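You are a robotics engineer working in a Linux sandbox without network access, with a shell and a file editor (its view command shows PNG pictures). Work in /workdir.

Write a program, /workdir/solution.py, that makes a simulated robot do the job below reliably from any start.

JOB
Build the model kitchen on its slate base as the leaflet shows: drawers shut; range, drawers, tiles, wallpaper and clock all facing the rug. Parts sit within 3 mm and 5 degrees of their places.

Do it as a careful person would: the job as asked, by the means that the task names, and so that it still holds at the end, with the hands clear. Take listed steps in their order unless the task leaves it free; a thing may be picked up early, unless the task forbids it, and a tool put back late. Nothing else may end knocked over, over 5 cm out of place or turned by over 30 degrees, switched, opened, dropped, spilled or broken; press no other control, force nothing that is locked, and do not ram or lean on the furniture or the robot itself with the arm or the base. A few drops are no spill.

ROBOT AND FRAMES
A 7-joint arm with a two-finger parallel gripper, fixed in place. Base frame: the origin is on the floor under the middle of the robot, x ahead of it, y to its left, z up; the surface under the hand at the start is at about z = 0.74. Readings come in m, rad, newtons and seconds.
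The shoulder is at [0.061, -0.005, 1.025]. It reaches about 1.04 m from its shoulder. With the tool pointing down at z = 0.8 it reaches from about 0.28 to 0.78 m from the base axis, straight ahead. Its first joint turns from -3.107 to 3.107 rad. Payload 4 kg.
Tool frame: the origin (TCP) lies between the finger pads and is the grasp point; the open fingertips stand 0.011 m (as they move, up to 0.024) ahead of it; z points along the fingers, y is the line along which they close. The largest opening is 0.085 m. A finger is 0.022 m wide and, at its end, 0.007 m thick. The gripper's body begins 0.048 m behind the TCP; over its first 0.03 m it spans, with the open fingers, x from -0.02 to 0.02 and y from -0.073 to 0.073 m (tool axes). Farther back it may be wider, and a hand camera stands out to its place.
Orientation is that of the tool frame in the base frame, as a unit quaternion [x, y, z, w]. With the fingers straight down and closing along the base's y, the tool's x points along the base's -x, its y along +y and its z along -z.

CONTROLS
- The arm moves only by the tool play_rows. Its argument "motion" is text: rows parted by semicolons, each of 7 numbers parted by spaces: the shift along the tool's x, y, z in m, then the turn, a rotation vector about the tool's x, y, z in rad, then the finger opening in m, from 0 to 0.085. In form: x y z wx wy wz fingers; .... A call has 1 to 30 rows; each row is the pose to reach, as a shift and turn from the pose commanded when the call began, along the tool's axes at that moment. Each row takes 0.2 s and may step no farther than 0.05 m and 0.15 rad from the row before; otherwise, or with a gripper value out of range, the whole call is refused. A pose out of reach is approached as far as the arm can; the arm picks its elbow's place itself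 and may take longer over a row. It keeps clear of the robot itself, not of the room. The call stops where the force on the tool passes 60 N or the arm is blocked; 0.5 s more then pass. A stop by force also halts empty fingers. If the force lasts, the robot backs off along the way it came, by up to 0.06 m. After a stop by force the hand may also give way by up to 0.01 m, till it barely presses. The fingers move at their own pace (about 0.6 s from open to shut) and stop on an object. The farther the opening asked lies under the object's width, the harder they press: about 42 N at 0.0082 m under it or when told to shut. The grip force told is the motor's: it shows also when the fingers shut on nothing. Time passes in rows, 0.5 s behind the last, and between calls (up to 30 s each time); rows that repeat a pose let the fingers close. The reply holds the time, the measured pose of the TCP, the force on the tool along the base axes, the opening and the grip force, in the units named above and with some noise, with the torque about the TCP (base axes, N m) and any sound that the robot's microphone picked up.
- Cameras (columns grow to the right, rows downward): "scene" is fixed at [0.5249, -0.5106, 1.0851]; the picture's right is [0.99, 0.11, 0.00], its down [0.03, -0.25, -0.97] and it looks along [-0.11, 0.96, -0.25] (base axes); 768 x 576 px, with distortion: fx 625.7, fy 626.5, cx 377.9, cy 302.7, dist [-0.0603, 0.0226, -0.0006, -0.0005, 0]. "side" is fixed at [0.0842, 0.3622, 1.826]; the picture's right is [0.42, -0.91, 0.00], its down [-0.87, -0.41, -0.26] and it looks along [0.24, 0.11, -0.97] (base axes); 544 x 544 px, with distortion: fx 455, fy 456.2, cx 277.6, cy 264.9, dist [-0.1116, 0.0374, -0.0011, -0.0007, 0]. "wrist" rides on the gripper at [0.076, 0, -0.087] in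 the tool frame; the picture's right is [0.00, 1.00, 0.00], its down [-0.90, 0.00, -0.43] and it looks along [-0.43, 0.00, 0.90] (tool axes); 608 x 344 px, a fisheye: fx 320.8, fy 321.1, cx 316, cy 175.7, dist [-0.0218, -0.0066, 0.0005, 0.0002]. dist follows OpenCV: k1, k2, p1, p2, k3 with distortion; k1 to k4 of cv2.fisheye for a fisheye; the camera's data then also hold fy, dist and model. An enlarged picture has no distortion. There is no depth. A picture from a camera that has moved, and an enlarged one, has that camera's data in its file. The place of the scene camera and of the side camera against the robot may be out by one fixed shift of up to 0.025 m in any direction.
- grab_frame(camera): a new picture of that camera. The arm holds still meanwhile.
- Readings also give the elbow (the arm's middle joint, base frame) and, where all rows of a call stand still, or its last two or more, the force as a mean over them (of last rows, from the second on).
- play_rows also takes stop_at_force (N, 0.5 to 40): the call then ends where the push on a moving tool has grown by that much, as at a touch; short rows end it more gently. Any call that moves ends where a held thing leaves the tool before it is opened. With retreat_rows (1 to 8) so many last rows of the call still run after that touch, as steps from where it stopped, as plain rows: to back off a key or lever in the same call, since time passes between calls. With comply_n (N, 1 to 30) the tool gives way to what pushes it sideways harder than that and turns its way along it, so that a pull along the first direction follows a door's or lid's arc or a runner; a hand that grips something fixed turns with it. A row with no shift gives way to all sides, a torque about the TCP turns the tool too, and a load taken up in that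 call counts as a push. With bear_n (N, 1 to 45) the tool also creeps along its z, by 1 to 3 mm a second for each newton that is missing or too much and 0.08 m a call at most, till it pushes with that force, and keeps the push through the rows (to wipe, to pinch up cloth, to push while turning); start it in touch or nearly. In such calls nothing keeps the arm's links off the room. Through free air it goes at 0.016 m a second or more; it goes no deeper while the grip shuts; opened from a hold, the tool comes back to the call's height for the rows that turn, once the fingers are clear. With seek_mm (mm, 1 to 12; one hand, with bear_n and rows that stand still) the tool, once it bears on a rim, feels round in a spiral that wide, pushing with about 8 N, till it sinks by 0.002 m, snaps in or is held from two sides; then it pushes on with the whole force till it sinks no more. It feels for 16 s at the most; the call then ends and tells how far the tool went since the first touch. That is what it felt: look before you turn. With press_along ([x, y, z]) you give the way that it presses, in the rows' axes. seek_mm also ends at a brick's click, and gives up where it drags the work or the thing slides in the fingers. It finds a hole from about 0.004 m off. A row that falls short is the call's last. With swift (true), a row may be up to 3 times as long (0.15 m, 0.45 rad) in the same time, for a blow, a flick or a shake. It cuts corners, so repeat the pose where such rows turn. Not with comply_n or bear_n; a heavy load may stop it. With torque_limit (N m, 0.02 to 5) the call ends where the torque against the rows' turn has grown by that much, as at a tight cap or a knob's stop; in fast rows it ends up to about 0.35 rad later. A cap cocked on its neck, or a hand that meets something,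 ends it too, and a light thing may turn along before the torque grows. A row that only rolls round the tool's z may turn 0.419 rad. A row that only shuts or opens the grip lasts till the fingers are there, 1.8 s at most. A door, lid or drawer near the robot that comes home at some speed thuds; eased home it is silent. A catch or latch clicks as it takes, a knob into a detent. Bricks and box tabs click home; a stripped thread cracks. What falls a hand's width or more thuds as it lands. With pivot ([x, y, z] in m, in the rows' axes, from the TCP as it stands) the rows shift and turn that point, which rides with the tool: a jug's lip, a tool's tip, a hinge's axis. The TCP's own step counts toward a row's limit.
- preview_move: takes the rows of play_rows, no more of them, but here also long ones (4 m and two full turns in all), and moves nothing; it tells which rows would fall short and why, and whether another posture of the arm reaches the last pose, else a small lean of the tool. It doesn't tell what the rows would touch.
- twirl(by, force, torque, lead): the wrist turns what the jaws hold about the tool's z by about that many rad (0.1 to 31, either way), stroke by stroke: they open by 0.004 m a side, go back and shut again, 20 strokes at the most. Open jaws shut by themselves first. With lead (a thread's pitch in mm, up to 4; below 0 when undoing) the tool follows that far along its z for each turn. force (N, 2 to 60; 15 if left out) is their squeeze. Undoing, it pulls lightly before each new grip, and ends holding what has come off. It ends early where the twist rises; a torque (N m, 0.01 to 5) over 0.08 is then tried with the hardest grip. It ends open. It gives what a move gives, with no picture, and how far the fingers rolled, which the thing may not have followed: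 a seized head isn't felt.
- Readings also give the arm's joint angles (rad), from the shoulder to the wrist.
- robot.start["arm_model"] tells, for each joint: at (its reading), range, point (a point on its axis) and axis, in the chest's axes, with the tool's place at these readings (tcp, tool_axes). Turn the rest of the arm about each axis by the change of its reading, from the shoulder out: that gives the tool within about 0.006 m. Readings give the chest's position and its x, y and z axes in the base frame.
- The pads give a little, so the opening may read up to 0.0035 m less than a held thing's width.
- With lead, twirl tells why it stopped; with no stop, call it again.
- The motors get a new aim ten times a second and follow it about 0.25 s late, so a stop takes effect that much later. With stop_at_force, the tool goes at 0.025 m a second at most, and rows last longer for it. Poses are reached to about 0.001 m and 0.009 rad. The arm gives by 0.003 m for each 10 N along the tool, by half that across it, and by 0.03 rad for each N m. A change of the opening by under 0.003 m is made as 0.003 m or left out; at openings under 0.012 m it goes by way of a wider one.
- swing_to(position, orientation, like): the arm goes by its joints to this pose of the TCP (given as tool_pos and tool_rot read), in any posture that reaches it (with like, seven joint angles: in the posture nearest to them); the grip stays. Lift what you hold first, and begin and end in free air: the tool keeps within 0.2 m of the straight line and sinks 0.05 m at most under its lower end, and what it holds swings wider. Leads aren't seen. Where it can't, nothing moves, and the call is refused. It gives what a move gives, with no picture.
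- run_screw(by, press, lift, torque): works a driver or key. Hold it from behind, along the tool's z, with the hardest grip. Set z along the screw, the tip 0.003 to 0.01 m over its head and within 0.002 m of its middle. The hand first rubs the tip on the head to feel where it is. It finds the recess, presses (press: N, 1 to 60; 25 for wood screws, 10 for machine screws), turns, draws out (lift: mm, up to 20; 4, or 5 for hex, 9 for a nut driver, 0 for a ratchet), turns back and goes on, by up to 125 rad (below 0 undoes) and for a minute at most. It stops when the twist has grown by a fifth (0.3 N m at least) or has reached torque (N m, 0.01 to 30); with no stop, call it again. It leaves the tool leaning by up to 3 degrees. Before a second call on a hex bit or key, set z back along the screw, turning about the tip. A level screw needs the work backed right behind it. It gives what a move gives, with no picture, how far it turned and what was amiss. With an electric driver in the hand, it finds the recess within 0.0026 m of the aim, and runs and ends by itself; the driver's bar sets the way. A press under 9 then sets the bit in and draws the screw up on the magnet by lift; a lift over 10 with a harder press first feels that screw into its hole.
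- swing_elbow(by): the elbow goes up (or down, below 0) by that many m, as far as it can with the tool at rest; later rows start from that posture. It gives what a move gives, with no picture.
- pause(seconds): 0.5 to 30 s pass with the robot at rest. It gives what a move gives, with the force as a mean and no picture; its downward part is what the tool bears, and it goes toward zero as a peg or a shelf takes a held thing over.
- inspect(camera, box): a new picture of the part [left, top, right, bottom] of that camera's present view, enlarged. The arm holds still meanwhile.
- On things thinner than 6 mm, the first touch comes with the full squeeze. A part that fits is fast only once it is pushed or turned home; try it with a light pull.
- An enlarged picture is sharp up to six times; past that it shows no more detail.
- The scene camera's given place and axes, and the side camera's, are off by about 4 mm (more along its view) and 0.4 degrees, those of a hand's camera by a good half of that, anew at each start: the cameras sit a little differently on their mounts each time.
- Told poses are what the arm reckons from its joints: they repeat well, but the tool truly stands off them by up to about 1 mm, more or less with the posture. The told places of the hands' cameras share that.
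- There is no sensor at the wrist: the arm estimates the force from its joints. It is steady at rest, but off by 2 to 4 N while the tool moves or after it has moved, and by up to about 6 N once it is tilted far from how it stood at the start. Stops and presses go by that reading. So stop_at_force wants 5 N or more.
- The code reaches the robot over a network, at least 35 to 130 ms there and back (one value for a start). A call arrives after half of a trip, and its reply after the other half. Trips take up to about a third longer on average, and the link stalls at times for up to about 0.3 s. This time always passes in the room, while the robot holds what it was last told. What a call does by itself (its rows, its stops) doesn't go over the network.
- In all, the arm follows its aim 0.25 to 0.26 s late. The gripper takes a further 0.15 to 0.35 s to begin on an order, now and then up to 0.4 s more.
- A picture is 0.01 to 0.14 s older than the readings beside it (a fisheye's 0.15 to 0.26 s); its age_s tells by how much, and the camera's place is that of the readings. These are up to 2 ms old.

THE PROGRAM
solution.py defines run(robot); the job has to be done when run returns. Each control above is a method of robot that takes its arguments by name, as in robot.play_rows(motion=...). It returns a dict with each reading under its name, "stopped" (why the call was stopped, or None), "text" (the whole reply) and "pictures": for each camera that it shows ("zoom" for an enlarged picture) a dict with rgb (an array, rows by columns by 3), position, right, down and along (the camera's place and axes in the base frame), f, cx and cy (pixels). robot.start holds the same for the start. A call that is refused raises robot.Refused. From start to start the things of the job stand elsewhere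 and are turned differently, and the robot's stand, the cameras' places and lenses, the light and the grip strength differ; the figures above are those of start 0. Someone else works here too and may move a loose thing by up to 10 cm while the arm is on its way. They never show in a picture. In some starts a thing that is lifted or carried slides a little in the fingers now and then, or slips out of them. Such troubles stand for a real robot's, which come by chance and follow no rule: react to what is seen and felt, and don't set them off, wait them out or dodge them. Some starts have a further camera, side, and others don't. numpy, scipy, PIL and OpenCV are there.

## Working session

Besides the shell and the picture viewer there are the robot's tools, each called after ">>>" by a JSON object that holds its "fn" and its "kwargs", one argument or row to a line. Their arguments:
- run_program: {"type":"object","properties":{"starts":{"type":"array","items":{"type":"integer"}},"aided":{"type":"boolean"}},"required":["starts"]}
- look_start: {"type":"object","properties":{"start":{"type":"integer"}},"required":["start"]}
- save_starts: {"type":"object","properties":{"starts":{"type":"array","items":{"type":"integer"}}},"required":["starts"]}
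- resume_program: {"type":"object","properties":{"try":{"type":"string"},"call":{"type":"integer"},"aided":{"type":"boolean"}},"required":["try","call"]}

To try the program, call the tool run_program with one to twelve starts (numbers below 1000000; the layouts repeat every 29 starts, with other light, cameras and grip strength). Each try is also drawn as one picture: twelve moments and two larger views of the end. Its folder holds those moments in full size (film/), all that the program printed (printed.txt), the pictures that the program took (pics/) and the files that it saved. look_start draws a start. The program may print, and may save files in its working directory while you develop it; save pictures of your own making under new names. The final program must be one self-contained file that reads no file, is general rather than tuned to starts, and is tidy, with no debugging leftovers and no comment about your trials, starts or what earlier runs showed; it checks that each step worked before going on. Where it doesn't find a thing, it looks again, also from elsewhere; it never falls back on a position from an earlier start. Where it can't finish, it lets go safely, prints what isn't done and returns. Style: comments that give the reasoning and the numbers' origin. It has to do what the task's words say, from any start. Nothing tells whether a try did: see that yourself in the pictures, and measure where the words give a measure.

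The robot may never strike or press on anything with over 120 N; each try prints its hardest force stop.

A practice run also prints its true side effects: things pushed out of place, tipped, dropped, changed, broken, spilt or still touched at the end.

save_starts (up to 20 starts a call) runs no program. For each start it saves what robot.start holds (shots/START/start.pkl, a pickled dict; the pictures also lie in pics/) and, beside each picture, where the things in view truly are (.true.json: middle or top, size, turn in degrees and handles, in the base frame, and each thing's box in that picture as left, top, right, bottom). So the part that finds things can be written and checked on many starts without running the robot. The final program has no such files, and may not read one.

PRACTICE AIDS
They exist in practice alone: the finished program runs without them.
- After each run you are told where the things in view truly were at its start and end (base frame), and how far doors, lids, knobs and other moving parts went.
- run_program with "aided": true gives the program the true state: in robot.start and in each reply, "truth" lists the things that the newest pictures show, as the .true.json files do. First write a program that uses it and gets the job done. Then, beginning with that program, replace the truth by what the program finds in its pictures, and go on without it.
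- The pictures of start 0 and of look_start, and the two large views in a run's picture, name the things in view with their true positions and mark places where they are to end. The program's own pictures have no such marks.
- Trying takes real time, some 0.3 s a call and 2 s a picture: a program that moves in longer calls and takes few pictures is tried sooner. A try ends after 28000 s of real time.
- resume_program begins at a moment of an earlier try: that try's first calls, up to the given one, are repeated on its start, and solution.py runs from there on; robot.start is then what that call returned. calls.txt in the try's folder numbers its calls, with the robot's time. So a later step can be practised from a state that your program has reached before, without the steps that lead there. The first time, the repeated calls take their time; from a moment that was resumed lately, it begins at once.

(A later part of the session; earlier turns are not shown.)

View /workdir/runs/051_start67/film.png

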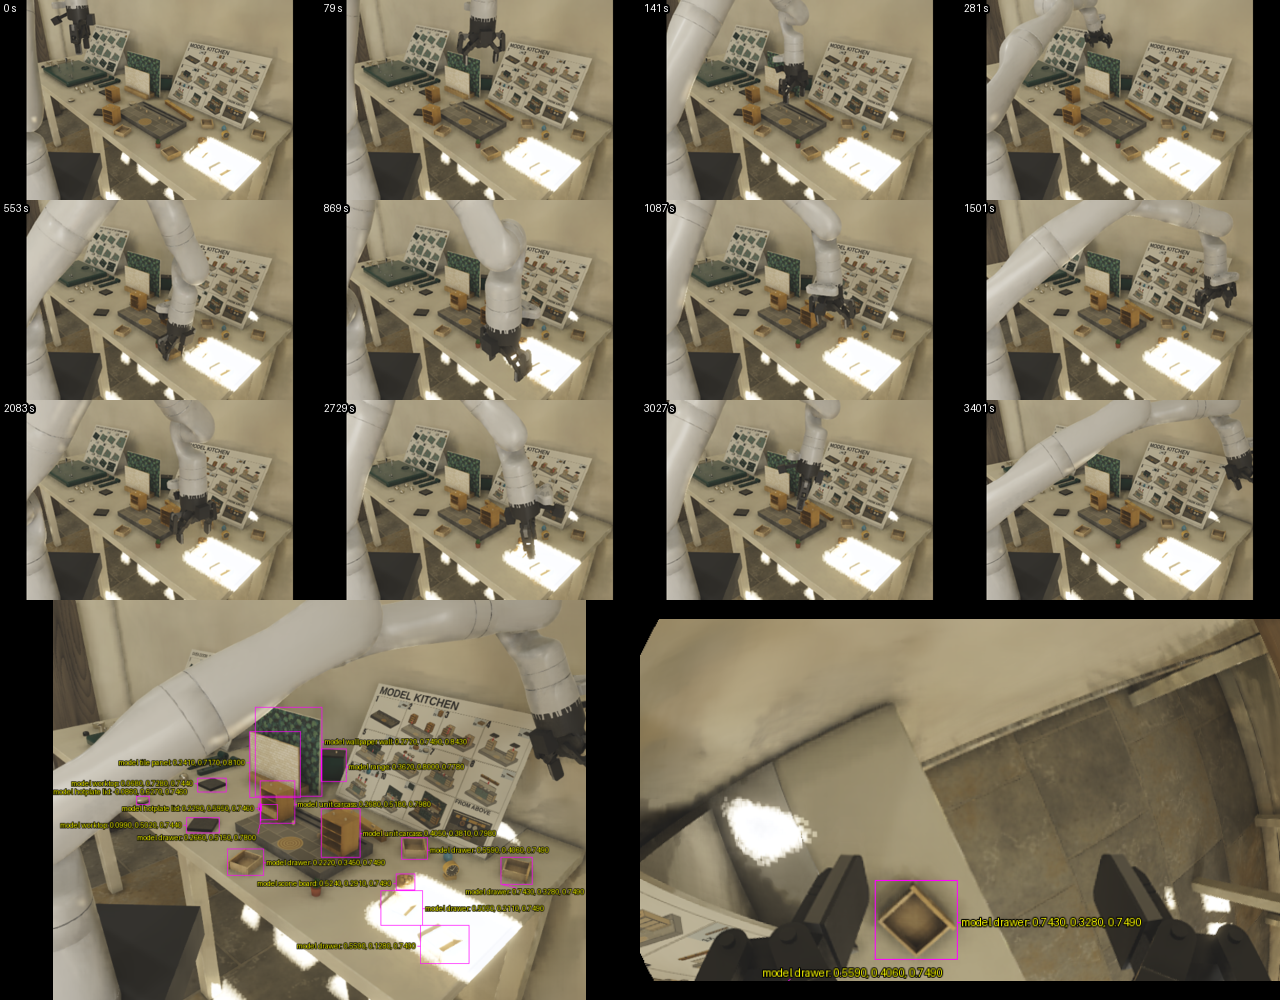

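```bash
cd /workdir && bash dev/l.sh 051_start67 220 | awk -F'[][]' '$2<=800' | tail -60; cat dev/vv.py; cat src/g_scout.py
```

```text
[550]   fit#32 drawer 0.89 431 [ 0.09  0.06 -0.  ] -0.1 
[550]   fit#32 drawer 0.86 1299 [ 0.04  0.03 -0.  ] -0.0 
[552]   gripped 54.8 54.6 27.2 [-0.73 -0.93  0.72]
[553]   fit#33 drawer 0.88 411 [-0.2   0.27 -0.  ] -0.1 
[554]   low way (40, (0.0))
[568]   held#34 0.78
[569]   fit#35 carcass 0.88 179 [0.22 0.08 0.  ] -0.1 
[571]   held#36 0.77
[572]   fit#37 carcass 0.87 339 [-0.03  0.08  0.  ] -0.1 
[574]   held#38 0.76
[576]   fit#39 carcass 0.85 501 [ 0.04 -0.02  0.  ] 0.0 
[578]   fit#40 carcass 0.91 181 [-0.23 -0.03  0.  ] 0.3 
[578]   inside 0.003 [-0.51  0.19 -0.44] [-0.23  0.49  0.02]
[580]   fit#41 carcass 0.92 190 [-0.12  0.02 -0.  ] 0.2 
[580]   inside 0.009 [ 0.24 -0.04  0.07] [ 0.12 -1.1  -0.36]
[583]   fit#42 carcass 0.93 243 [-0.09 -0.13  0.  ] -0.3 
[583]   inside 0.023 [ 0.15 -0.39  0.29] [-0.88 -0.57  0.16]
[588]   fit#43 drawer 0.66 262 [-1.19 -0.97  0.  ] 0.1 
[592]   pushed [0.08 0.13 0.4 ] 30 [-1.08 -1.36  0.83]
[600]   fit#45 carcass 0.81 912 [ 0.24 -0.   -0.  ] -0.3 
[600]   fit#45 drawer 0.75 249 [ 0.67 -0.28  0.  ] -0.3 
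[600] BUILT 2 drawer [0.52 0.17 0.  ] -0.0
[600] CHECKPOINT 2 404
[600] === 3 drawer
[622]   fit#47 drawer 0.41 852 [ 0.11 -0.19  0.  ] -0.0 
[622]   fit#47 drawer 0.33 851 [ 0.11 -0.19  0.  ] 0.0 
[622]   marks 0.08
[622]   marks 0.31
[622] TROUBLE the drawer has been moved
[679] drawer 0.56 -> drawer 0.57 [381.55 -51.37]
[679] === 3 drawer
[701]   fit#60 drawer 0.37 851 [ 0.72 -0.94  0.  ] 0.0 
[701]   fit#60 drawer 0.43 851 [ 2.39 -3.36 -0.  ] 0.0 
[701]   marks 0.19
[701]   marks 0.08
[701] TROUBLE the drawer has been moved
[797]   doubt 0.43
[797] hunt#65 drawer 0.59 -> 0.42 [384.97 -55.16 -13.4 ] up [-0. -0.  1.]
  File "/workdir/src/l_job.py", line 299, in build_all
    self.recover()
    ~~~~~~~~~~~~^^
  File "/workdir/src/l_job.py", line 289, in recover
    self.find_again(thing, fallen)
    ~~~~~~~~~~~~~~~^^^^^^^^^^^^^^^
  File "/workdir/src/g_scout.py", line 324, in find_again
    raise Trouble(f"the {kind.name} is nowhere to be seen")
<run_path>.Trouble: the drawer is nowhere to be seen

During handling of the above exception, another exception occurred:

Traceback (most recent call last):
  File "solution.py", line 6, in run
    b.build_all(); log('DONE')
    ~~~~~~~~~~~^^
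  File "/workdir/src/l_job.py", line 318, in build_all
    log("TROUBLE", trouble)  # DEV
    ~~~^^^^^^^^^^^^^^^^^^^^
  File "<string>", line 62, in log
KeyboardInterrupt: dev abort

# usage: vv.py run:idx run:idx ...  plain montage over runs
exec(open('/workdir/dev/lib.py').read())
K={k.name:k for k in list(globals().values()) if isinstance(k,Kind)}
ims=[]; C={}; A=[a for a in sys.argv[1:] if ':' in a]; n=len(A)
for a in A:
    r,i=a.split(':'); r=r.replace('_','_start'); L=C[r]=C.get(r) or loadlog(r); l=L['pics'][int(i)]
    v=viewof(L,int(i)); items={n:(K[n].shape,T) for n,T in l.get('fits',[])} if 'f' in sys.argv else {}
    im=draw(v,list(items.values()),crop=False,size=700 if n<=4 else 480 if n<=9 else 360,dot=12); cv2.putText(im,f"{a} {l['tag']}",(5,20),0,.6,(0,0,255),2); ims.append(im)
mont(ims,2 if n<=4 else 3 if n<=9 else 4)


# ---------------------------------------------------------------- moving about and taking stock

TALLEST = 1.015  # the leaflet's top is at 1.004
OVER_PARTS = TABLE + 0.09  # no loose part is higher than 77 mm
CARRY = TABLE + 0.008  # what slips out of the fingers should not fall far
SWAY = 0.03  # how much farther a part may stick out once it has swung between the pads
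SURE, LIKELY, POSSIBLE = 0.66, 0.5, 0.33  # grades: parts get 0.55 to 0.9, bare table and shadows under 0.45
SEEN = 0.5  # share of its edges that must show of a thing; chance gives up to 0.45
FALLEN = 0.56, 0.53, 0.49  # the least grades of a fit in all six ways, as the search widens; chance gets 0.3 to 0.5
LEANING_GAZES = [(0.22, *gaze) for gaze in ((0.2, -0.6, -2.4), (0.5, 0, -2.4), (0.2, -0.5, -1.2), (0.1, 0.4, -1.4), (0.55, 0, 0), (-0.25, 0, 0),
                                            (0.1, -0.4, 1.4), (0.2, 0.5, 1.2), (0.5, 0, 2.4), (0.2, 0.6, 2.4))]  # lean, side and roll
TOPS = BASE, RACK, CARCASS, WORKTOP, RANGE, MANTEL


def around(X, half, count=3):
    """A level square of points."""
    steps = np.linspace(-half, half, count)
    return X + np.array([(x, y, 0) for x in steps for y in steps])


class Scout:
    """Moves the hand through the free room, and finds out with its camera what stands where."""

    def __init__(self, robot):
        self.robot, self.arm, self.world = robot, Arm(robot), World()
        self.floor = TALLEST  # the hand stays above this between tasks
        self.held, self.hold = None, None  # the thing in the fingers and its pose in the tool frame
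        self.width = 0.0  # of the held thing between the pads
        self.trace = None  # its edges as they were last seen; None once it may have swung out of that pose
        self.base, self.table_tones = None, None

    def holding(self):
        """Empty fingers go on to the opening that was asked for."""
        return bool(self.held) and self.arm.opening > (self.arm.grip + self.width) / 2

    def load(self):
        openings = [self.arm.opening] if self.held or abs(self.arm.opening - self.arm.grip) < 3 * MM else [self.arm.opening, self.arm.grip]
        return [(hand(opening), np.eye(4)) for opening in openings] + ([(self.held.shape, self.hold)] if self.held else [])

    def load_at(self, T):
        return [(shape, T @ G) for shape, G in self.load()]

    def move(self, poses, **options):
        if not self.arm.follow(poses, **options):
            log("STOP", self.arm.reply["joint angles"], joints(poses[-1]), polar(poses[-1]), apart(poses[-1], self.arm.tool))  # DEV
            raise Trouble(f"the arm stopped ({self.arm.stop})")

    def climb(self, height):
        """Goes straight up by that much, or as far as the arm reaches without getting nearer to things."""
        room = self.world.clearance(self.load_at(self.arm.aim), 3 * MM) - MM
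        way = [moved(self.arm.aim, EZ * rise) for rise in np.arange(0.01, height + MM, 0.01)]
        way = itertools.takewhile(lambda T: joints(T) is not None and self.world.clearance(self.load_at(T), 3 * MM) > room, way)
        self.arm.follow(list(way)[-1:])

    def go(self, goal):
        """Takes the hand to that pose through free room; what it holds stays low where it can."""
        _, q2, q3, q4, q5, q6, _ = self.arm.reply["joint angles"]
        if not self.held and (min(q2, q4, q6) < 0 or abs(q3) > 1 or abs(q5) > 1.7):
            log("UNFOLD", self.arm.reply["joint angles"])  # DEV
            self.unfold(polar(self.arm.aim)[0])
        # A part may slide on the way, and turn by 8 degrees.
        sway = 0 if self.trace else SWAY
        way = self.held and self.world.low_route(self.arm.aim, goal, self.load(), CARRY + sway,
                                                 LOW_MARGIN + sway + 0.13 * min(self.held.shape.radius, 0.1))
        log("  low way", way and (len(way), round(max(T[2, 3] for T in way) - goal[2, 3], 3))) if self.held else None  # DEV
        way = way or sum(self.world.route(self.arm.aim, goal, self.load(), self.floor), [])
        for stretch in np.array_split(way, 1 + len(way) // 9):
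            self.move(stretch)
            # The arm lets its elbow drift sideways, which would cost reach.
            if abs(self.arm.reply["joint angles"][2]) > 0.35:
                before = self.arm.reply["joint angles"][2]  # DEV
                self.arm.note(self.robot.swing_elbow(by=0.2))
                log("  elbow", before, self.arm.reply["joint angles"]) if abs(before) > 0.7 or abs(self.arm.reply["joint angles"][2]) > 0.3 else None  # DEV

    def look(self, points, far, towards=EZ, half=1.0, but=()):
        self.go(self.world.viewpoint(points, far, towards, self.arm.aim, self.floor, but))
        return self.arm.picture(points.mean(0), half)

    def looks(self, wishes):
        """Takes those of the looks that the arm can get to."""
        views = []
        for wish in wishes:
            for _ in range(2):
                try:
                    views.append(self.look(*wish))
                    break
                except Trouble as trouble:
                    log("look skipped:", trouble)  # DEV
                    if not self.arm.stop:
                        break
                    self.unfold(polar(self.arm.aim)[0])
        return views

    def unfold(self, bearing):
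        """Lifts the hand and brings the arm into the posture that joints() plans with."""
        T = from_polar([min(bearing, MAST - 0.25), 0.48, 1.1, 0, -0.3, 0])
        self.arm.follow([moved(self.arm.aim, EZ * max(TALLEST + 0.04 - self.arm.aim[2, 3], 0))])
        for _ in range(4):
            try:
                self.arm.note(self.robot.swing_to(position=T[:3, 3].tolist(), like=joints(T).tolist(),
                                                  orientation=Rotation.from_matrix(T[:3, :3]).as_quat().tolist()))
                self.arm.aim, self.arm.stop = self.arm.bend @ moved(T, self.arm.offset), None
                return
            except self.robot.Refused:  # it is too near the robot's body to swing, so it goes part of the way by rows
                log("  swing refused")  # DEV
                self.arm.follow([between(self.arm.aim, T, 0.4)])
        raise Trouble("the arm cannot unfold")

    def find_base(self):
        """Looks for the base where the fixed camera is aimed, then ever farther to both sides."""
        scene = self.robot.start["pictures"]["scene"]
        bearing = polar(pose(scene["position"] + scene["along"] * (TABLE - scene["position"][2]) / scene["along"][2]))[0]
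        self.world.add(STAND, pose(scene["position"]))
        self.unfold(bearing)
        for offset in (0, 1.1, -1.1):
            middle = np.clip(bearing + offset, -2.4, 2.4)
            spots = [from_polar([middle + aside, 0.53, TABLE, 0, 0, 0]) for aside in (-0.45, 0, 0.45)]
            views = self.looks((around(T[:3, 3], 0.1), 0.4, EZ + 0.3 * T[:3, 0]) for T in spots)
            chart = Chart(views, flat(*SHOULDER[:2], TABLE, middle) @ flat(0.15, -0.6, 0), (0.7, 1.2), cell=2.5 * MM)
            for _, place in chart.candidates(BASE.shape, BASE.upright, 2 * np.pi, 0)[:2]:
                # The camera's mount is not known yet, so one view is fitted on its own, in all six ways.
                poses = [place @ spin(EZ * way) @ BASE.upright for way in (0, np.pi)]
                view = best_views(BASE.shape, poses[0], views, (), 1)
                T, share, _ = max((refine(BASE.shape, T, view, (6, 5, 4, 3, 2, 1.5, 1.5), (0.01,) * 3 + (0.02, 0.02, 0.05)) for T in poses),
                                  key=lambda fit: fit.share)
                if share > 0.5:
                    return flat(*T[:2, 3], TABLE + BASE_HEIGHT, yaw_of(T)), views
        raise Trouble("the base was not found")

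    def calibrate(self, B, views, gazes):
        """Adds views of the base from all sides, and works out from them where the camera truly is in any posture."""
        for far, lean, side, roll in gazes:
            R = from_polar([polar(B)[0], 0, 0, side, -lean, roll])[:3, :3]
            T = pose(B[:3, 3] - R @ (CAMERA[:3, 3] + far * SIGHT), R)
            T = moved(T, EZ * max(self.floor + 0.015 - T[2, 3], 0))
            if joints(T) is not None and self.world.clearance([(hand(WIDE_OPEN), T)], 0.02) > CRUISE_MARGIN:
                self.go(T)
                views.append(self.arm.picture(B[:3, 3], 0.16))
        self.arm.mount[:], errors, B, agreed = calibrate(BASE.shape, B, views, self.arm.errors)
        self.arm.errors += errors
        self.arm.pause()
        for view in views:
            view.correct(bend(view.twists, errors))
        log("calibrated", agreed, self.arm.mount[:3, 3] / MM, turn_of(self.arm.mount) / DEG, self.arm.errors / DEG, B[:3, 3] / MM, yaw_of(B) / DEG)  # DEV
        if agreed < 4:
            raise Trouble("the views of the base do not agree")
        return B

    def fence(self, name, inward, offset):
        self.world.fences[name] = self.base.T[:3, :3] @ inward, apply(self.base.T, -np.multiply(inward, offset))

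    def take_stock(self):
        """Finds the tall things from high up, looks behind them, and then finds the loose parts."""
        B, views = self.find_base()
        self.base = self.world.add(BASE, self.calibrate(B, views, [(0.35, 0, 0, roll) for roll in (1.3, 2.6, -1.3, -2.6)]))
        B = pose((*self.base.T[:2, 3], TABLE), self.base.T[:3, :3])
        # The kit lies within half a metre of the base; the room beyond that is never looked at.
        self.fence("left", EX, 0.59)
        self.fence("right", -EX, 0.59)
        self.fence("back", -EY, 0.3)
        area = B @ flat(-0.6, -0.21, 0), (1.14, 0.62)
        row = (-0.45, -0.27, -0.09, 0.09, 0.27, 0.43)
        spots = [(x, -0.04, 0) for x in row] + [(x, 0.2, 0) for x in row[::-1]] + [(x, 0.22, 0.1) for x in (-0.3, -0.05, 0.25)]
        views += self.looks((around(apply(B, spot), 0.08), 0.36, EZ - 8 * spot[2] * B[:3, 1]) for spot in spots)
        chart = Chart(views, *area, self.world.bodies(), 2 * MM)
        self.table_tones = np.median(chart.tones[chart.seen], 0)
        for kind in (FULL_RACK, LEAFLET):
            found = sightings(kind, chart, self.table_tones, self.world.bodies(), 6, facing=SHOULDER)
            log(kind.name, [(round(g, 2), apply(inv(B), T[:3, 3])[:2] / MM) for g, T in found])  # DEV
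            if not found or found[0][0] < POSSIBLE:
                raise Trouble(f"the {kind.name} was not found")
            if kind is FULL_RACK:
                for part, T in {RACK: np.eye(4), **IN_RACK}.items():
                    self.world.add(part, found[0][1] @ T)
            else:  # its foot stands on the table, so the room's wall is no nearer than that
                self.fence("back", -EY, apply(inv(B) @ self.world.add(kind, found[0][1]).T, kind.shape.corners)[:, 1].max())
        self.floor = OVER_PARTS
        # Only views from another distance tell a shift of the camera from a tilt, and only a leaning hand shows the wrist's errors.
        self.base.T = self.calibrate(self.base.T, views, [(0.19, 0, 0, roll) for roll in (0, 1.4, 2.8, -1.4, -2.8)] + LEANING_GAZES)
        views += self.look_behind(views, apply(B, [(x, y, 0.01) for x in np.arange(-0.48, 0.43, 0.02) for y in np.arange(-0.16, 0.39, 0.02)]))
        self.arm.tag = "examine"  # DEV
        self.find(STOCK, Chart(views, *area, self.world.bodies()))
        for _ in range(2):
            if any(self.missing(kind) > 0 for kind in PINCHES):
                self.search_table(STOCK)
        # What things stand on is table, and a table is convex.
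        feet = np.vstack([apply(T, shape.corners) for shape, T in self.world.bodies(*self.world.all(STAND))])
        self.world.table = ConvexHull(feet[feet[:, 2] < TABLE + 0.01, :2]).equations

    def look_behind(self, views, points):
        """Further views of those points that fewer than two views show."""
        bodies, more = self.world.bodies(), []
        points = np.array([X for X in points if not misplaced(VASE.shape, pose(X), bodies)])
        shown = sum(view.shows(points, bodies, 20) & (np.linalg.norm(points - view.eye, axis=1) < 0.55) for view in views)
        for _ in range(6):
            missed = points[shown < 2]
            near = np.linalg.norm(missed[:, None] - missed, axis=2) < 0.09
            if not len(missed) or near.sum(1).max() < 6:
                break
            patch = missed[near[near.sum(1).argmax()]]
            aside = unit(self.world.random.normal(size=3))
            for view in self.looks([(patch, 0.28, EZ + 0.3 * aside)]):
                more.append(view)
                shown = shown + view.shows(points, bodies, 20)
            shown = shown + 0.5 * (np.linalg.norm(points - patch.mean(0), axis=1) < 0.09)  # gives up on what stays hidden
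        return more

    def comb(self, corner, size):
        """Fresh views of an area from close by, each from a side of its own."""
        xs, ys = (np.linspace(0, s, 2 * int(np.ceil(s / 0.17)) + 1)[1::2] for s in size)
        spots = [apply(corner, (x, y, 0.01)) for k, y in enumerate(ys) for x in xs[::1 - 2 * (k % 2)]]
        spots = [X for X in spots if not misplaced(VASE.shape, pose(X), [thing.body for thing in self.world.all(LEAFLET)])] or spots
        spots *= 3 if len(spots) == 1 else 1
        sides = [turn(EZ * a) @ EX for a in self.world.random.uniform(0, 7) + 2.2 * np.arange(len(spots))]
        return self.looks((around(X, 0.07), 0.26, EZ + 0.3 * side) for X, side in zip(spots, sides))

    def chart(self, views, corner, size, level=TABLE):
        taller = [(shape, T) for shape, T in self.world.bodies() if level == TABLE or apply(T, shape.corners)[:, 2].max() > level + 8 * MM]
        return Chart(views, corner @ flat(-0.03, -0.03, level - TABLE), np.add(size, 0.06), taller, 1.2 * MM)

    def whole_table(self):
        return self.base.T @ flat(-0.52, -0.19, -BASE_HEIGHT), (0.96, 0.58)

    def missing(self, kind):
        return STOCK.get(kind, 1) - len(self.world.all(kind))

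    def search_table(self, kinds):
        self.find(kinds, self.chart(self.comb(*self.whole_table()), *self.whole_table()), 10)

    def find(self, kinds, chart, spare=4):
        """Adds what is missing of these kinds to the world, after a closer look where there is doubt."""
        for kind in kinds:
            if self.missing(kind) <= 0:
                continue
            for grade, T in sightings(kind, chart, self.table_tones, self.world.bodies(), self.missing(kind) + spare):
                if self.missing(kind) <= 0 or grade < POSSIBLE or misplaced(kind.shape, T, self.world.bodies()):
                    continue
                first = grade  # DEV
                seen = kind
                if kind in (NUT, HINGE):
                    if grade < 0.45:
                        continue
                elif grade < SURE or kind is LID:
                    grade, seen, T = self.examine(kind, T)
                log(f"{kind.name} {first:.2f} -> {seen.name} {grade:.2f}", apply(inv(self.base.T), T[:3, 3])[:2] / MM)  # DEV
                if grade > LIKELY or seen in (NUT, HINGE) and grade > 0.4:
                    self.world.add(seen, T)

    def examine(self, kind, T):
        """Looks at a doubtful find from close by; returns the grade, kind and pose that suit it best."""
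        X, radius, bodies = apply(T, kind.shape.middle), kind.shape.radius, self.world.bodies()
        aside = np.cross(EZ, unit(X - SHOULDER))
        views = self.looks((around(X, radius / 2), 0.2 + radius, EZ + side * aside, radius + 0.04) for side in (-0.3, 0.3))
        chart = Chart(views, pose((*(X[:2] - radius - 0.025), TABLE)), (2 * radius + 0.05,) * 2, bodies, MM)
        rivals = [rival for rival in STOCK if self.missing(rival) > 0 and 0.6 < rival.shape.radius / radius < 1.6]
        found = [(grade, rival, U) for rival in rivals for grade, U in sightings(rival, chart, self.table_tones, bodies, 2)]
        return max(found, key=lambda find: find[0], default=(0, kind, T))

    def hunt(self, thing, views, corner, size, ruled_out):
        """The grade and pose of a fallen thing in the views: on any of its sides, on the table or on something under where it was."""
        kind, shape, bodies, middle = thing.kind, thing.shape, self.world.bodies(), apply(corner, (*np.divide(size, 2), 0))
        tops = [apply(other.T, other.shape.solids[0])[:, 2].max() for other in self.world.things
                if other.kind in TOPS and np.linalg.norm(other.centre - middle) < other.shape.radius + np.linalg.norm(size) / 2]
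        found, best = [(LIKELY, thing.T)], (0, None)
        for level in [TABLE, *{round(top / LAYER): top for top in tops if top < thing.centre[2] + 0.01}.values()]:
            chart, busy = self.chart(views, corner, size, level), 0.06 * (level > TABLE)  # chance finds more among the model's edges
            found += [(grade - busy, T) for rest in kind.rests for grade, T in sightings(kind, chart, self.table_tones, bodies, 3, rest)]
            below = moved(thing.T, EZ * (level - lowest([thing.body])))
            found += [(0.42, below)] * (not misplaced(shape, below, bodies, 0.4))
        # Most things come to rest within a few centimetres of where they fell.
        found = [(grade + max(0.08 - np.linalg.norm((X - thing.centre)[:2]), 0), X, T) for grade, T in found for X in [apply(T, kind.core)]]
        found.sort(key=lambda find: -find[0])
        for _ in range(5):
            found = [find for find in found if all(np.linalg.norm(find[1] - X) > 0.012 for X in ruled_out)]
            if not found or found[0][0] < 0.8 * POSSIBLE or best[0] > SURE:
                break
            ruled_out.append(found[0][1])
            first = len(SAVED)  # DEV
            grade, T = self.verify(kind, [T for _, X, T in found if np.linalg.norm(X - ruled_out[-1]) < shape.radius][:5])
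            # A fit just where the thing was last thought to be is hardly chance.
            grade += 0.1 * (np.linalg.norm(apply(T, shape.middle) - thing.centre) < 3 * MM and T[2, :3] @ thing.T[2, :3] > 0.99)
            log(f"hunt#{first} {kind.name} {found[0][0]:.2f} -> {grade:.2f}", apply(inv(self.base.T) @ T, shape.middle) / MM, "up", T[2, :3])  # DEV
            for entry in SAVED[first:]:  # DEV
                entry["fits"] = [(kind.name, T)]  # DEV
            best = max(best, (grade, T), key=lambda entry: entry[0])
        return best

    def verify(self, kind, seeds):
        """Looks at a fallen thing from three sides; returns the grade and pose that suit it best."""
        shape, bodies, turned = kind.shape, self.world.bodies(), self.world.random.uniform(0, 7)

        def from_sides(T, sides):
            return self.looks((around(apply(T, kind.core), shape.radius / 2), 0.15 + shape.radius, EZ + 0.45 * turn(EZ * (turned + side)) @ EX,
                               shape.radius + 0.03) for side in sides)

        grade, T = settle(kind, seeds, from_sides(seeds[0], (0, 2.1, 4.2)), self.table_tones, bodies)
        # Among so many poses one fits fairly by chance, but it would not fit further pictures too.
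        views = from_sides(T, (5.25, 3.15, 1.05)) if 0.42 < grade < SURE else []
        if views:
            log(f"  doubt {grade:.2f}")  # DEV
            fit = refine(shape, T, views, (2, 1.2, 0.8, 0.6), (MM,) * 3 + (0.03, 0.03, 0.03 * (kind.turns != ROUND)), bodies, blur=BLUR)
            grade = fit.share - off_colour(kind, T, views, self.table_tones, bodies)
        return grade, T

    def find_again(self, thing, fallen):
        """Finds a part that has got away: round where it was last, farther off, then all over the table."""
        kind, X, ruled_out, best = thing.kind, thing.centre, [], (0, None)
        wanted = self.missing(kind) - 1
        halves = [0.06 + kind.shape.radius, 0.14 + kind.shape.radius][1 - fallen:]
        areas = [(pose((X[0] - half, X[1] - half, TABLE)), (2 * half, 2 * half)) for half in halves] + [self.whole_table()]
        for area, enough in zip(areas, FALLEN[-len(areas):]):
            views = self.comb(*area)
            if not fallen and kind in STOCK:
                self.find([kind], self.chart(views, *area))
            if self.missing(kind) > wanted:
                best = max(best, self.hunt(thing, views, *area, ruled_out), key=lambda entry: entry[0])
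                if best[0] > enough:
                    self.world.add(kind, best[1])
            if self.missing(kind) <= wanted:
                self.world.all(kind)[-1].doubtful = True
                return
        raise Trouble(f"the {kind.name} is nowhere to be seen")

    def find_group(self, things):
        """Finds again things that have been moved as one, on the table; the first carries the others."""
        first, X = things[0], things[0].centre
        solids = [apply(inv(first.T) @ thing.T, solid) / MM for thing in things if thing.kind is not DRAWER for solid in thing.shape.solids]
        kind = Kind("group", Shape(solids, first.shape.paint, 6), (BASE if first.kind is BASE else FULL_RACK).colours)
        area, others = (pose((X[0] - 0.27, X[1] - 0.27, TABLE)), (0.54, 0.54)), self.world.bodies(*things)
        self.floor = TALLEST
        try:
            views = self.looks((around(X + shift, 0.08), 0.36, EZ, 1.0, things) for shift in around(np.zeros(3), 0.1, 2))
        finally:
            self.floor = OVER_PARTS
        found = sightings(kind, Chart(views, *area, others, 2 * MM), self.table_tones, others, 4, facing=SHOULDER)
        seeds = [T @ spin(EZ * yaw * DEG) for T in [first.T] + [T for _, T in found] for yaw in (0, 7, -7)]
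        fit = max((self.locate(things, views, T) for T in seeds), key=lambda fit: fit.share)
        log("group", first.kind.name, [round(g, 2) for g, T in found], round(fit.share, 2), (fit.T - first.T)[:3, 3] / MM)  # DEV
        if fit.share < SEEN:
            raise Trouble(f"the {first.kind.name} is nowhere to be seen")
        D = fit.T @ inv(first.T)
        for thing in things:
            thing.T = D @ thing.T

    def locate(self, things, views, T):
        """Fits the first thing from about that pose. Being long, it fits half as well when shifted along itself, so its ends are searched for."""
        first, fits = things[0], []
        for reaches in ((9, 7, 5, 4, 3, 2, 1.5), (4, 3, 2, 1.5, 1.5)):
            others = self.world.supposing(things[1:], T @ inv(first.T)).bodies(first)
            fits.append(refine(first.shape, T, views, reaches, level_slack(T, 8 * MM, 0.08), others, blur=BLUR))
            shifts = np.outer(spaced(0.06, 2 * MM), fits[0].T[:3, 0])
            T = moved(fits[0].T, shifts[search(first.shape, [fits[0].T], shifts, views, 2 * MM, others).argmax()])
        return max(fits, key=lambda fit: fit.share)
```

```bash
cd /workdir && python3 dev/vv.py f 051_67:46 051_67:47 051_67:48 051_67:60 051_67:61 051_67:65 051_67:66 051_67:67 051_67:31; cat src/c_view.py
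```

```text
# ---------------------------------------------------------------- pictures and model fits

TONE_STEP = np.float32(1 / 4096)  # tones are kept in 16 bits, as there can be fifty views at a time


class View:
    """An enlarged (hence undistorted) picture of the wrist camera."""

    def __init__(self, picture, mount, opening, twists):
        self.told = pose(picture["position"], np.array([picture[k] for k in ("right", "down", "along")]).T)
        self.told[:3, :3] = turn(turn_of(self.told))
        self.mount, self.opening, self.twists, self.tool = mount, opening, twists, self.told @ inv(CAMERA)
        self.blockers = [(hand_shape(round(opening / MM))[1], self.tool)]
        self.f, self.centre = picture["f"], np.array([picture["cx"], picture["cy"]])
        self.picture = {**picture, "rgb": None}  # DEV
        self.size = np.array(picture["rgb"].shape[1::-1])
        # Logarithms make an edge's strength independent of the light; the two colour
        # differences count double as shadows hardly show in them.
        r, g, b = cv2.split(np.log(cv2.GaussianBlur(picture["rgb"].astype(np.float32), (0, 0), 0.7) + 12))
        self.packed = np.rint(cv2.merge([(r + g + b) / 3, 1.5 * (r - g), 1.0 * (g - b)]) / TONE_STEP).astype(np.int16)

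    def correct(self, D):
        """Notes that the hand truly stood that far off."""
        self.told, self.tool[:] = D @ self.told, D @ self.tool

    @property
    def camera(self):
        return self.told @ self.mount

    @property
    def eye(self):
        return self.camera[:3, 3]

    def project(self, X):
        Y = apply(inv(self.camera), X)
        return self.f * Y[..., :2] / np.maximum(Y[..., 2:], 1e-3) + self.centre

    def rays(self, u):
        u = np.atleast_2d(u)
        return np.c_[(u - self.centre) / self.f, np.ones(len(u))] @ self.camera[:3, :3].T

    def tones(self, u):
        return sample(self.packed, u) * TONE_STEP

    @functools.lru_cache(8)
    def field(self, blur):
        """Edge directions of the picture, smoothed over about `blur` pixels."""
        return edge_field(self.packed * TONE_STEP, blur)

    def uncovered(self, others=()):
        """A picture that is white wherever neither the hand nor one of the other things shows."""
        mask = np.zeros(self.size[::-1], np.uint8)
        mask[3:-3, 3:-3] = 255
        for shape, T in (*self.blockers, *others):
            for solid in shape.solids:
                u = np.clip(self.project(apply(T, solid)), -1e5, 1e5).astype(np.int32)
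                cv2.fillConvexPoly(mask, cv2.convexHull(u), 0)
        return cv2.erode(mask, np.ones((7, 7)))

    def shows(self, X, others=(), border=4):
        """Which points lie in the picture with none of the other things in front."""
        u = self.project(X)
        ok = ((u > border) & (u < self.size - border)).all(1)
        for shape, T in self.before(X[ok], others) if ok.any() else ():
            back = inv(T)
            ok[ok] = ~shape.hides(apply(back, X[ok]), apply(back, self.eye), 0.3 * MM)
        return ok

    def before(self, X, others):
        """Those of the hand and the other things that come near the lines of sight to the points."""
        bodies, middle, eye = [*self.blockers, *others], X.mean(0), self.eye
        centres = np.array([apply(T, shape.middle) for shape, T in bodies]).reshape(-1, 3)
        s = np.clip((centres - eye) @ (middle - eye) / np.sum((middle - eye) ** 2), 0, 1)
        off = np.linalg.norm(eye + s[:, None] * (middle - eye) - centres, axis=1) - np.linalg.norm(X - middle, axis=1).max()
        return [body for body, d in zip(bodies, off) if d < body[0].radius]

    def outline(self, shape, T, others=()):
        """Indices of the shape's edge points that should show as edges."""
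        eye = apply(inv(T), self.eye)
        sight = unit(eye - shape.p)
        a, b = np.sum(shape.n1 * sight, 1), np.sum(shape.n2 * sight, 1)
        i = np.flatnonzero(shape.sharp & (((a > 0) != (b > 0)) | (shape.crease & (np.minimum(a, b) > shape.grazing))))
        i = i[self.shows(apply(T, shape.p[i]), others)]
        return i[~shape.hides(shape.p[i], eye)]

    def match(self, shape, T, reach, others=()):
        """Searches the picture within `reach` (m) across each model edge.

        Returns per edge point: its index, its place, the direction in which a shift of it shows,
        the offset (m) of the picture's edge along that, a weight, and its length in the picture (m).
        """
        i = self.outline(shape, T, others)
        if not len(i):
            return i, np.zeros((0, 3)), np.zeros((0, 3)), np.zeros(0), np.zeros(0), np.zeros(0)
        X, span = apply(T, shape.p[i]), shape.span[i] @ T[:3, :3].T
        normal = np.cross(span, unit(X - self.eye))
        length, normal = np.linalg.norm(normal, axis=1), unit(normal)
        u = self.project(X)
        along = self.project(X + span / 2) - self.project(X - span / 2)
        across = unit(along[:, ::-1] * [1, -1])
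        scale = np.sum((self.project(X + MM * normal) - u) * across, 1) / MM
        across, scale = across * np.sign(scale)[:, None], np.maximum(np.abs(scale), 1)
        n = int(np.clip(reach * np.median(scale), 2, 60)) + 2
        steps = np.arange(-n - 0.5, n + 1)
        line = u[:, None] + steps[:, None] * across[:, None]
        slope = np.diff(sum(self.tones(line + s * along[:, None]) for s in (-0.4, -0.2, 0, 0.2, 0.4)) / 5, axis=1)
        strength = np.linalg.norm(slope, axis=2)
        side = np.sign(np.sum((shape.bright[i] @ T[:3, :3].T) * normal, 1))
        strength[side[:, None] * slope[..., 0] < 0] *= 0.1
        mid, offsets = strength[:, 1:-1], np.arange(-n + 1, n)
        peaks = (mid >= strength[:, :-2]) & (mid > strength[:, 2:])
        clarity = mid ** 2 / (mid ** 2 + EDGE_CONTRAST ** 2)
        k = np.argmax(peaks * clarity * mid ** 0.3 * np.exp(-(offsets / n) ** 2), 1)
        rows = np.arange(len(i))
        left, top, right = (strength[rows, k + d] for d in range(3))
        shift = offsets[k] + 0.5 * (left - right) / np.minimum(left - 2 * top + right, -1e-9)
        found = peaks[rows, k]
        return i, X, normal, np.where(found, shift, n) / scale, found * clarity[rows, k] ** 2, length


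EDGE_CONTRAST = 0.015  # step in log tone per pixel at which an edge stands out from the grain
BLUR = 2.3  # pixels by which edges that lie close together shift each other in a soft picture
LAYER = 4 * MM  # between a chart's layers; half of it shifts an edge by 1 mm in a slanting view


def sample(image, u):
    return cv2.remap(image, u.astype(np.float32).reshape(len(u), -1, 2), None, cv2.INTER_LINEAR, borderMode=cv2.BORDER_REPLICATE)


def tukey(residual, limit):
    return np.clip(1 - (residual / limit) ** 2, 0, 1) ** 2


def edge_field(tones, blur, floor=1.0):
    """Cosine and sine of twice the angle of the edge normal, fading to 0 where nothing stands out.

    Doubling the angle makes it the same for dark-on-light and light-on-dark.
    """
    smooth = cv2.GaussianBlur(tones, (0, 0), blur / 2)
    gx, gy = (cv2.Sobel(smooth, -1, *d, scale=1 / 8) for d in ((1, 0), (0, 1)))
    xx, yy, xy = (cv2.transform(v, np.ones((1, 3))) for v in (gx * gx, gy * gy, gx * gy))
    energy = xx + yy + (floor * EDGE_CONTRAST / np.sqrt(blur)) ** 2
    return cv2.GaussianBlur(cv2.merge([(xx - yy) / energy, 2 * xy / energy]), (0, 0), blur * 0.6)


def spaced(half, step):
    n = int(np.ceil(half / step))
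    return np.linspace(-half, half, 2 * n + 1)


def search(shape, poses, shifts, views, step, others=()):
    """Score of every pose under every shift, by how well the model's edges lie on the pictures'."""
    scores = np.zeros((len(poses), len(shifts)))
    for k, T in enumerate(poses):
        total = 0
        for view in views:
            i = view.outline(shape, T, others)
            i = i[::1 + len(i) // 160]
            if len(i) < 3:
                continue
            X, span = apply(T, shape.p[i]), shape.span[i] @ T[:3, :3].T
            along = view.project(X + span / 2) - view.project(X - span / 2)
            length, (dx, dy) = np.linalg.norm(along, axis=1), unit(along).T
            octave = round(np.log2(0.8 * step * view.f / np.linalg.norm(T[:3, 3] - view.eye)))
            seen = sample(view.field(2.0 ** np.clip(octave, 0, 3)), view.project(X[:, None] + shifts))
            scores[k] += (length * (dy * dy - dx * dx)) @ seen[..., 0] - (length * 2 * dx * dy) @ seen[..., 1]
            total += length.sum()
        scores[k] /= max(total, 1e-9)
    return scores


class Fit(NamedTuple):
    T: np.ndarray
    share: float  # of the model's edges that were found in the pictures
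    length: float  # of the model's edges

    @property
    def evidence(self):
        """Edges found, less what chance would give; unlike the share it grows with the detail explained."""
        return self.length * (self.share - 0.4)


def refine(shape, T, views, reaches, slack, others=(), riders=(), blur=0.0):
    """Fits the pose to the pictures' edges, searching within each of `reaches` (mm) in turn.

    `slack` gives how far the pose may be expected to lie from T: three shifts and three turns in
    T's own axes, 0 for those that are known. `riders` are further shapes, with their poses in T's frame.
    An edge counts as found within the reach, or within `blur` pixels if that is more.
    """
    start, slack = T, np.maximum(slack, 1e-7)
    for reach in np.multiply(reaches, MM):
        parts = [(shape, T)] + [(rider, T @ D) for rider, D in riders]
        found = [view.match(*part, reach, [*others, *parts[:k], *parts[k + 1:]]) for k, part in enumerate(parts) for view in views]
        if sum(len(f[0]) for f in found) < 6:
            return Fit(T, 0.0, 0.0)
        X, normal, offset, weight, length = (np.concatenate([f[k] for f in found]) for k in range(1, 6))
        J = np.c_[normal @ T[:3, :3], np.cross(X - T[:3, 3], normal) @ T[:3, :3]]
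        gone = np.r_[apply(inv(start), T[:3, 3]), turn_of(inv(start) @ T)]
        x = np.zeros(6)
        for limit in np.linspace(1.3, 0.6, 5) * reach:
            # Every 10 mm of edge counts as one measurement that is good to a quarter of the reach.
            w = weight * tukey(offset - J @ x, limit) * length / (10 * MM) / (reach / 4) ** 2
            x = np.linalg.solve(J.T @ (J * w[:, None]) + np.diag(slack ** -2), J.T @ (w * offset) - gone / slack ** 2)
        T = T @ pose(x[:3], turn(x[3:]))
        pixel = np.concatenate([np.linalg.norm(f[1] - view.eye, axis=1) / view.f for f, view in zip(found, itertools.cycle(views))])
        share = np.sum(length * np.sqrt(weight) * tukey(offset - J @ x, np.maximum(reach, blur * pixel))) / length.sum()
    return Fit(T, share, length.sum())


class Chart:
    """A stretch of a level surface as the views show it, laid out in square cells like a map.

    An edge is sharp only in the layer at its own height; in the others the views disagree on it.
    """

    def __init__(self, views, corner, size, others=(), cell=1.5 * MM):
        self.views, self.corner, self.cell, self.layers = views, corner, cell, {}
        self.size = np.array(size)
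        j, i = np.meshgrid(*(np.arange(fft.next_fast_len(int(s / cell))) for s in size))
        self.X = apply(corner, np.stack([j, i, 0 * i], -1) * cell)
        self.masks = [view.uncovered(others) for view in views]
        self.tones, count = np.zeros(self.X.shape, np.float32), np.zeros((*i.shape, 1))
        for tones, mask in self.flattened(2 * LAYER):
            self.tones += tones * mask[..., None]
            count += mask[..., None]
        self.tones /= np.maximum(count, 1)
        self.seen = count[..., 0] > 0

    def flattened(self, height):
        """Each view's tones in the plane at that height over the surface, and where it sees that plane."""
        corners = self.X[(0, 0, 1), (0, 1, 0)] + EZ * height
        for view, uncovered in zip(self.views, self.masks):
            origin, along, across = apply(inv(view.camera), corners)
            K = np.array([[view.f, 0, view.centre[0]], [0, view.f, view.centre[1]], [0, 0, 1]])
            H = K @ np.c_[along - origin, across - origin, origin]
            shrink = np.clip(self.cell * view.f / abs(view.eye[2] - corners[0, 2]), 1, 8)
            tones, mask = (cv2.warpPerspective(image, H, self.X.shape[1::-1], flags=cv2.INTER_LINEAR | cv2.WARP_INVERSE_MAP)
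                           for image in (cv2.GaussianBlur(view.packed * TONE_STEP, (0, 0), 0.3 * shrink), uncovered))
            yield tones, (mask > 252) & ((self.X + EZ * height - view.eye) @ view.camera[:3, 2] > 0)

    def layer(self, height):
        """The spectrum of the edge directions at that height."""
        if height not in self.layers:
            edges, count = np.zeros((*self.X.shape[:2], 2), np.float32), np.zeros(self.X.shape[:2])
            for tones, mask in self.flattened(height):
                x, y, w, h = cv2.boundingRect(mask.astype(np.uint8))
                if w * h:
                    part = slice(y, y + h), slice(x, x + w)
                    edges[part] += edge_field(tones[part], 1.0, 1.6) * mask[part][..., None]
                    count += mask
            self.layers[height] = fft.fft2(((edges @ [1, 1j]) / np.maximum(count, 1)).astype(np.complex64))
        return self.layers[height]

    def covers(self, X, beyond=0.0):
        Y = apply(inv(self.corner), X)[..., :2]
        return ((Y > -beyond) & (Y < self.size + beyond)).all()

    def candidates(self, shape, rest, sweep, handicap):
        """Scores and places of a shape that rests like that, turned by up to `sweep`; the best first."""
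        p, span, up = apply(rest, shape.p), shape.span @ rest[:3, :3].T, rest[2, :3]
        i = ((shape.n1 @ up > 0.01) != (shape.n2 @ up > 0.01)) | (shape.bright.any(1) & (shape.n1 @ up > 0.3))
        i &= shape.sharp & ~shape.hides(shape.p, 10 * up) & (np.hypot(span[:, 0], span[:, 1]) > 0.1 * MM)
        p, span, level = p[i, :2] @ [1, 1j] / self.cell, span[i, :2] @ [1, 1j], np.round(p[i, 2] / LAYER)
        levels = [k for k in np.unique(level) if np.abs(span[level == k]).sum() > 0.12 * np.abs(span).sum()] or [np.median(level)]
        weights = -span ** 2 / np.abs(span) / np.abs(span[np.isin(level, levels)]).sum()  # the normal's angle, doubled
        best, best_yaw = np.full(self.X.shape[:2], -1.0), np.zeros(self.X.shape[:2])
        for yaw in np.arange(0, sweep + 1e-9, np.clip(1.4 / np.abs(p).max(), 1.5 * DEG, 10 * DEG)):
            spun, spectrum = np.exp(1j * (yaw - yaw_of(self.corner))), 0
            for k in levels:
                template, at = np.zeros(best.shape, np.complex64), np.round(p[level == k] * spun)
                np.add.at(template, (at.imag.astype(int) % len(best), at.real.astype(int) % best.shape[1]), weights[level == k] * spun ** 2)
                spectrum = spectrum + self.layer(k * LAYER) * fft.fft2(template).conj()
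            score = fft.ifft2(spectrum).real
            best_yaw[score > best] = yaw
            best = np.maximum(best, score)
        apart_cells = 2 * int(15 * MM / self.cell) + 1
        rank = best - handicap
        i, j = np.nonzero((rank == cv2.dilate(rank, np.ones((apart_cells, apart_cells)))) & (best > 0.25))
        order = np.argsort(-rank[i, j])[:200]
        return [(best[k], flat(*self.X[k], best_yaw[k])) for k in zip(i[order], j[order])]


def calibrate(shape, T, views, errors):
    """Finds how the wrist camera truly sits on its mount and how the joints misread, from views of a thing of known height.

    Each view is fitted on its own first, since the mount can be off by 9 mm. Returns the mount, what is
    to be added to the joints' errors, the thing's pose and how many views agreed.
    """
    seen = []
    for view in views:
        if len(view.outline(shape, T)) < 0.3 * len(shape.p):
            continue
        shifts = np.array([(x, y, 0) for x in spaced(0.016, 0.002) for y in spaced(0.016, 0.002)])
        poses = [moved(T, EZ * z) for z in (-0.007, 0, 0.007)]
        scores = search(shape, poses, shifts, [view], 0.002)
        k, j = np.unravel_index(scores.argmax(), scores.shape)
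        fit, share, _ = refine(shape, moved(poses[k], shifts[j]), [view], (5, 4, 3, 2, 1.5, 1, 1), (0.01,) * 3 + (0.02,) * 3)
        points = shape.p[view.outline(shape, fit)]
        if share > 0.45 and len(points) > 100:
            points = points[::len(points) // 20]
            seen.append((view, points, unit(apply(inv(view.camera) @ fit, points))))

    def misses(x):
        mount, U = pose(x[:3], turn(x[3:6])), flat(*x[13:15], T[2, 3], x[15])
        return [np.cross(apply(inv(bend(view.twists, x[6:13]) @ view.told @ mount) @ U, points), sight) / MM for view, points, sight in seen]

    def residuals(x):
        # The mount is good to a few mm and tenths of a degree, the joints to 0.2 degrees.
        return np.concatenate([m.ravel() for m in misses(x)] + [x[:6] / 0.01, (errors + x[6:13]) / 0.003])

    x = least_squares(residuals, np.r_[np.zeros(13), T[:2, 3], yaw_of(T)], loss="soft_l1", f_scale=0.3, x_scale=MM).x
    log("  misses", np.array([np.sqrt((m ** 2).sum(1).mean()) for m in misses(x)]).round(1))  # DEV
    return pose(x[:3], turn(x[3:6])), x[6:13], flat(*x[13:15], T[2, 3], x[15]), sum(np.abs(m).mean() < 0.4 for m in misses(x))
```

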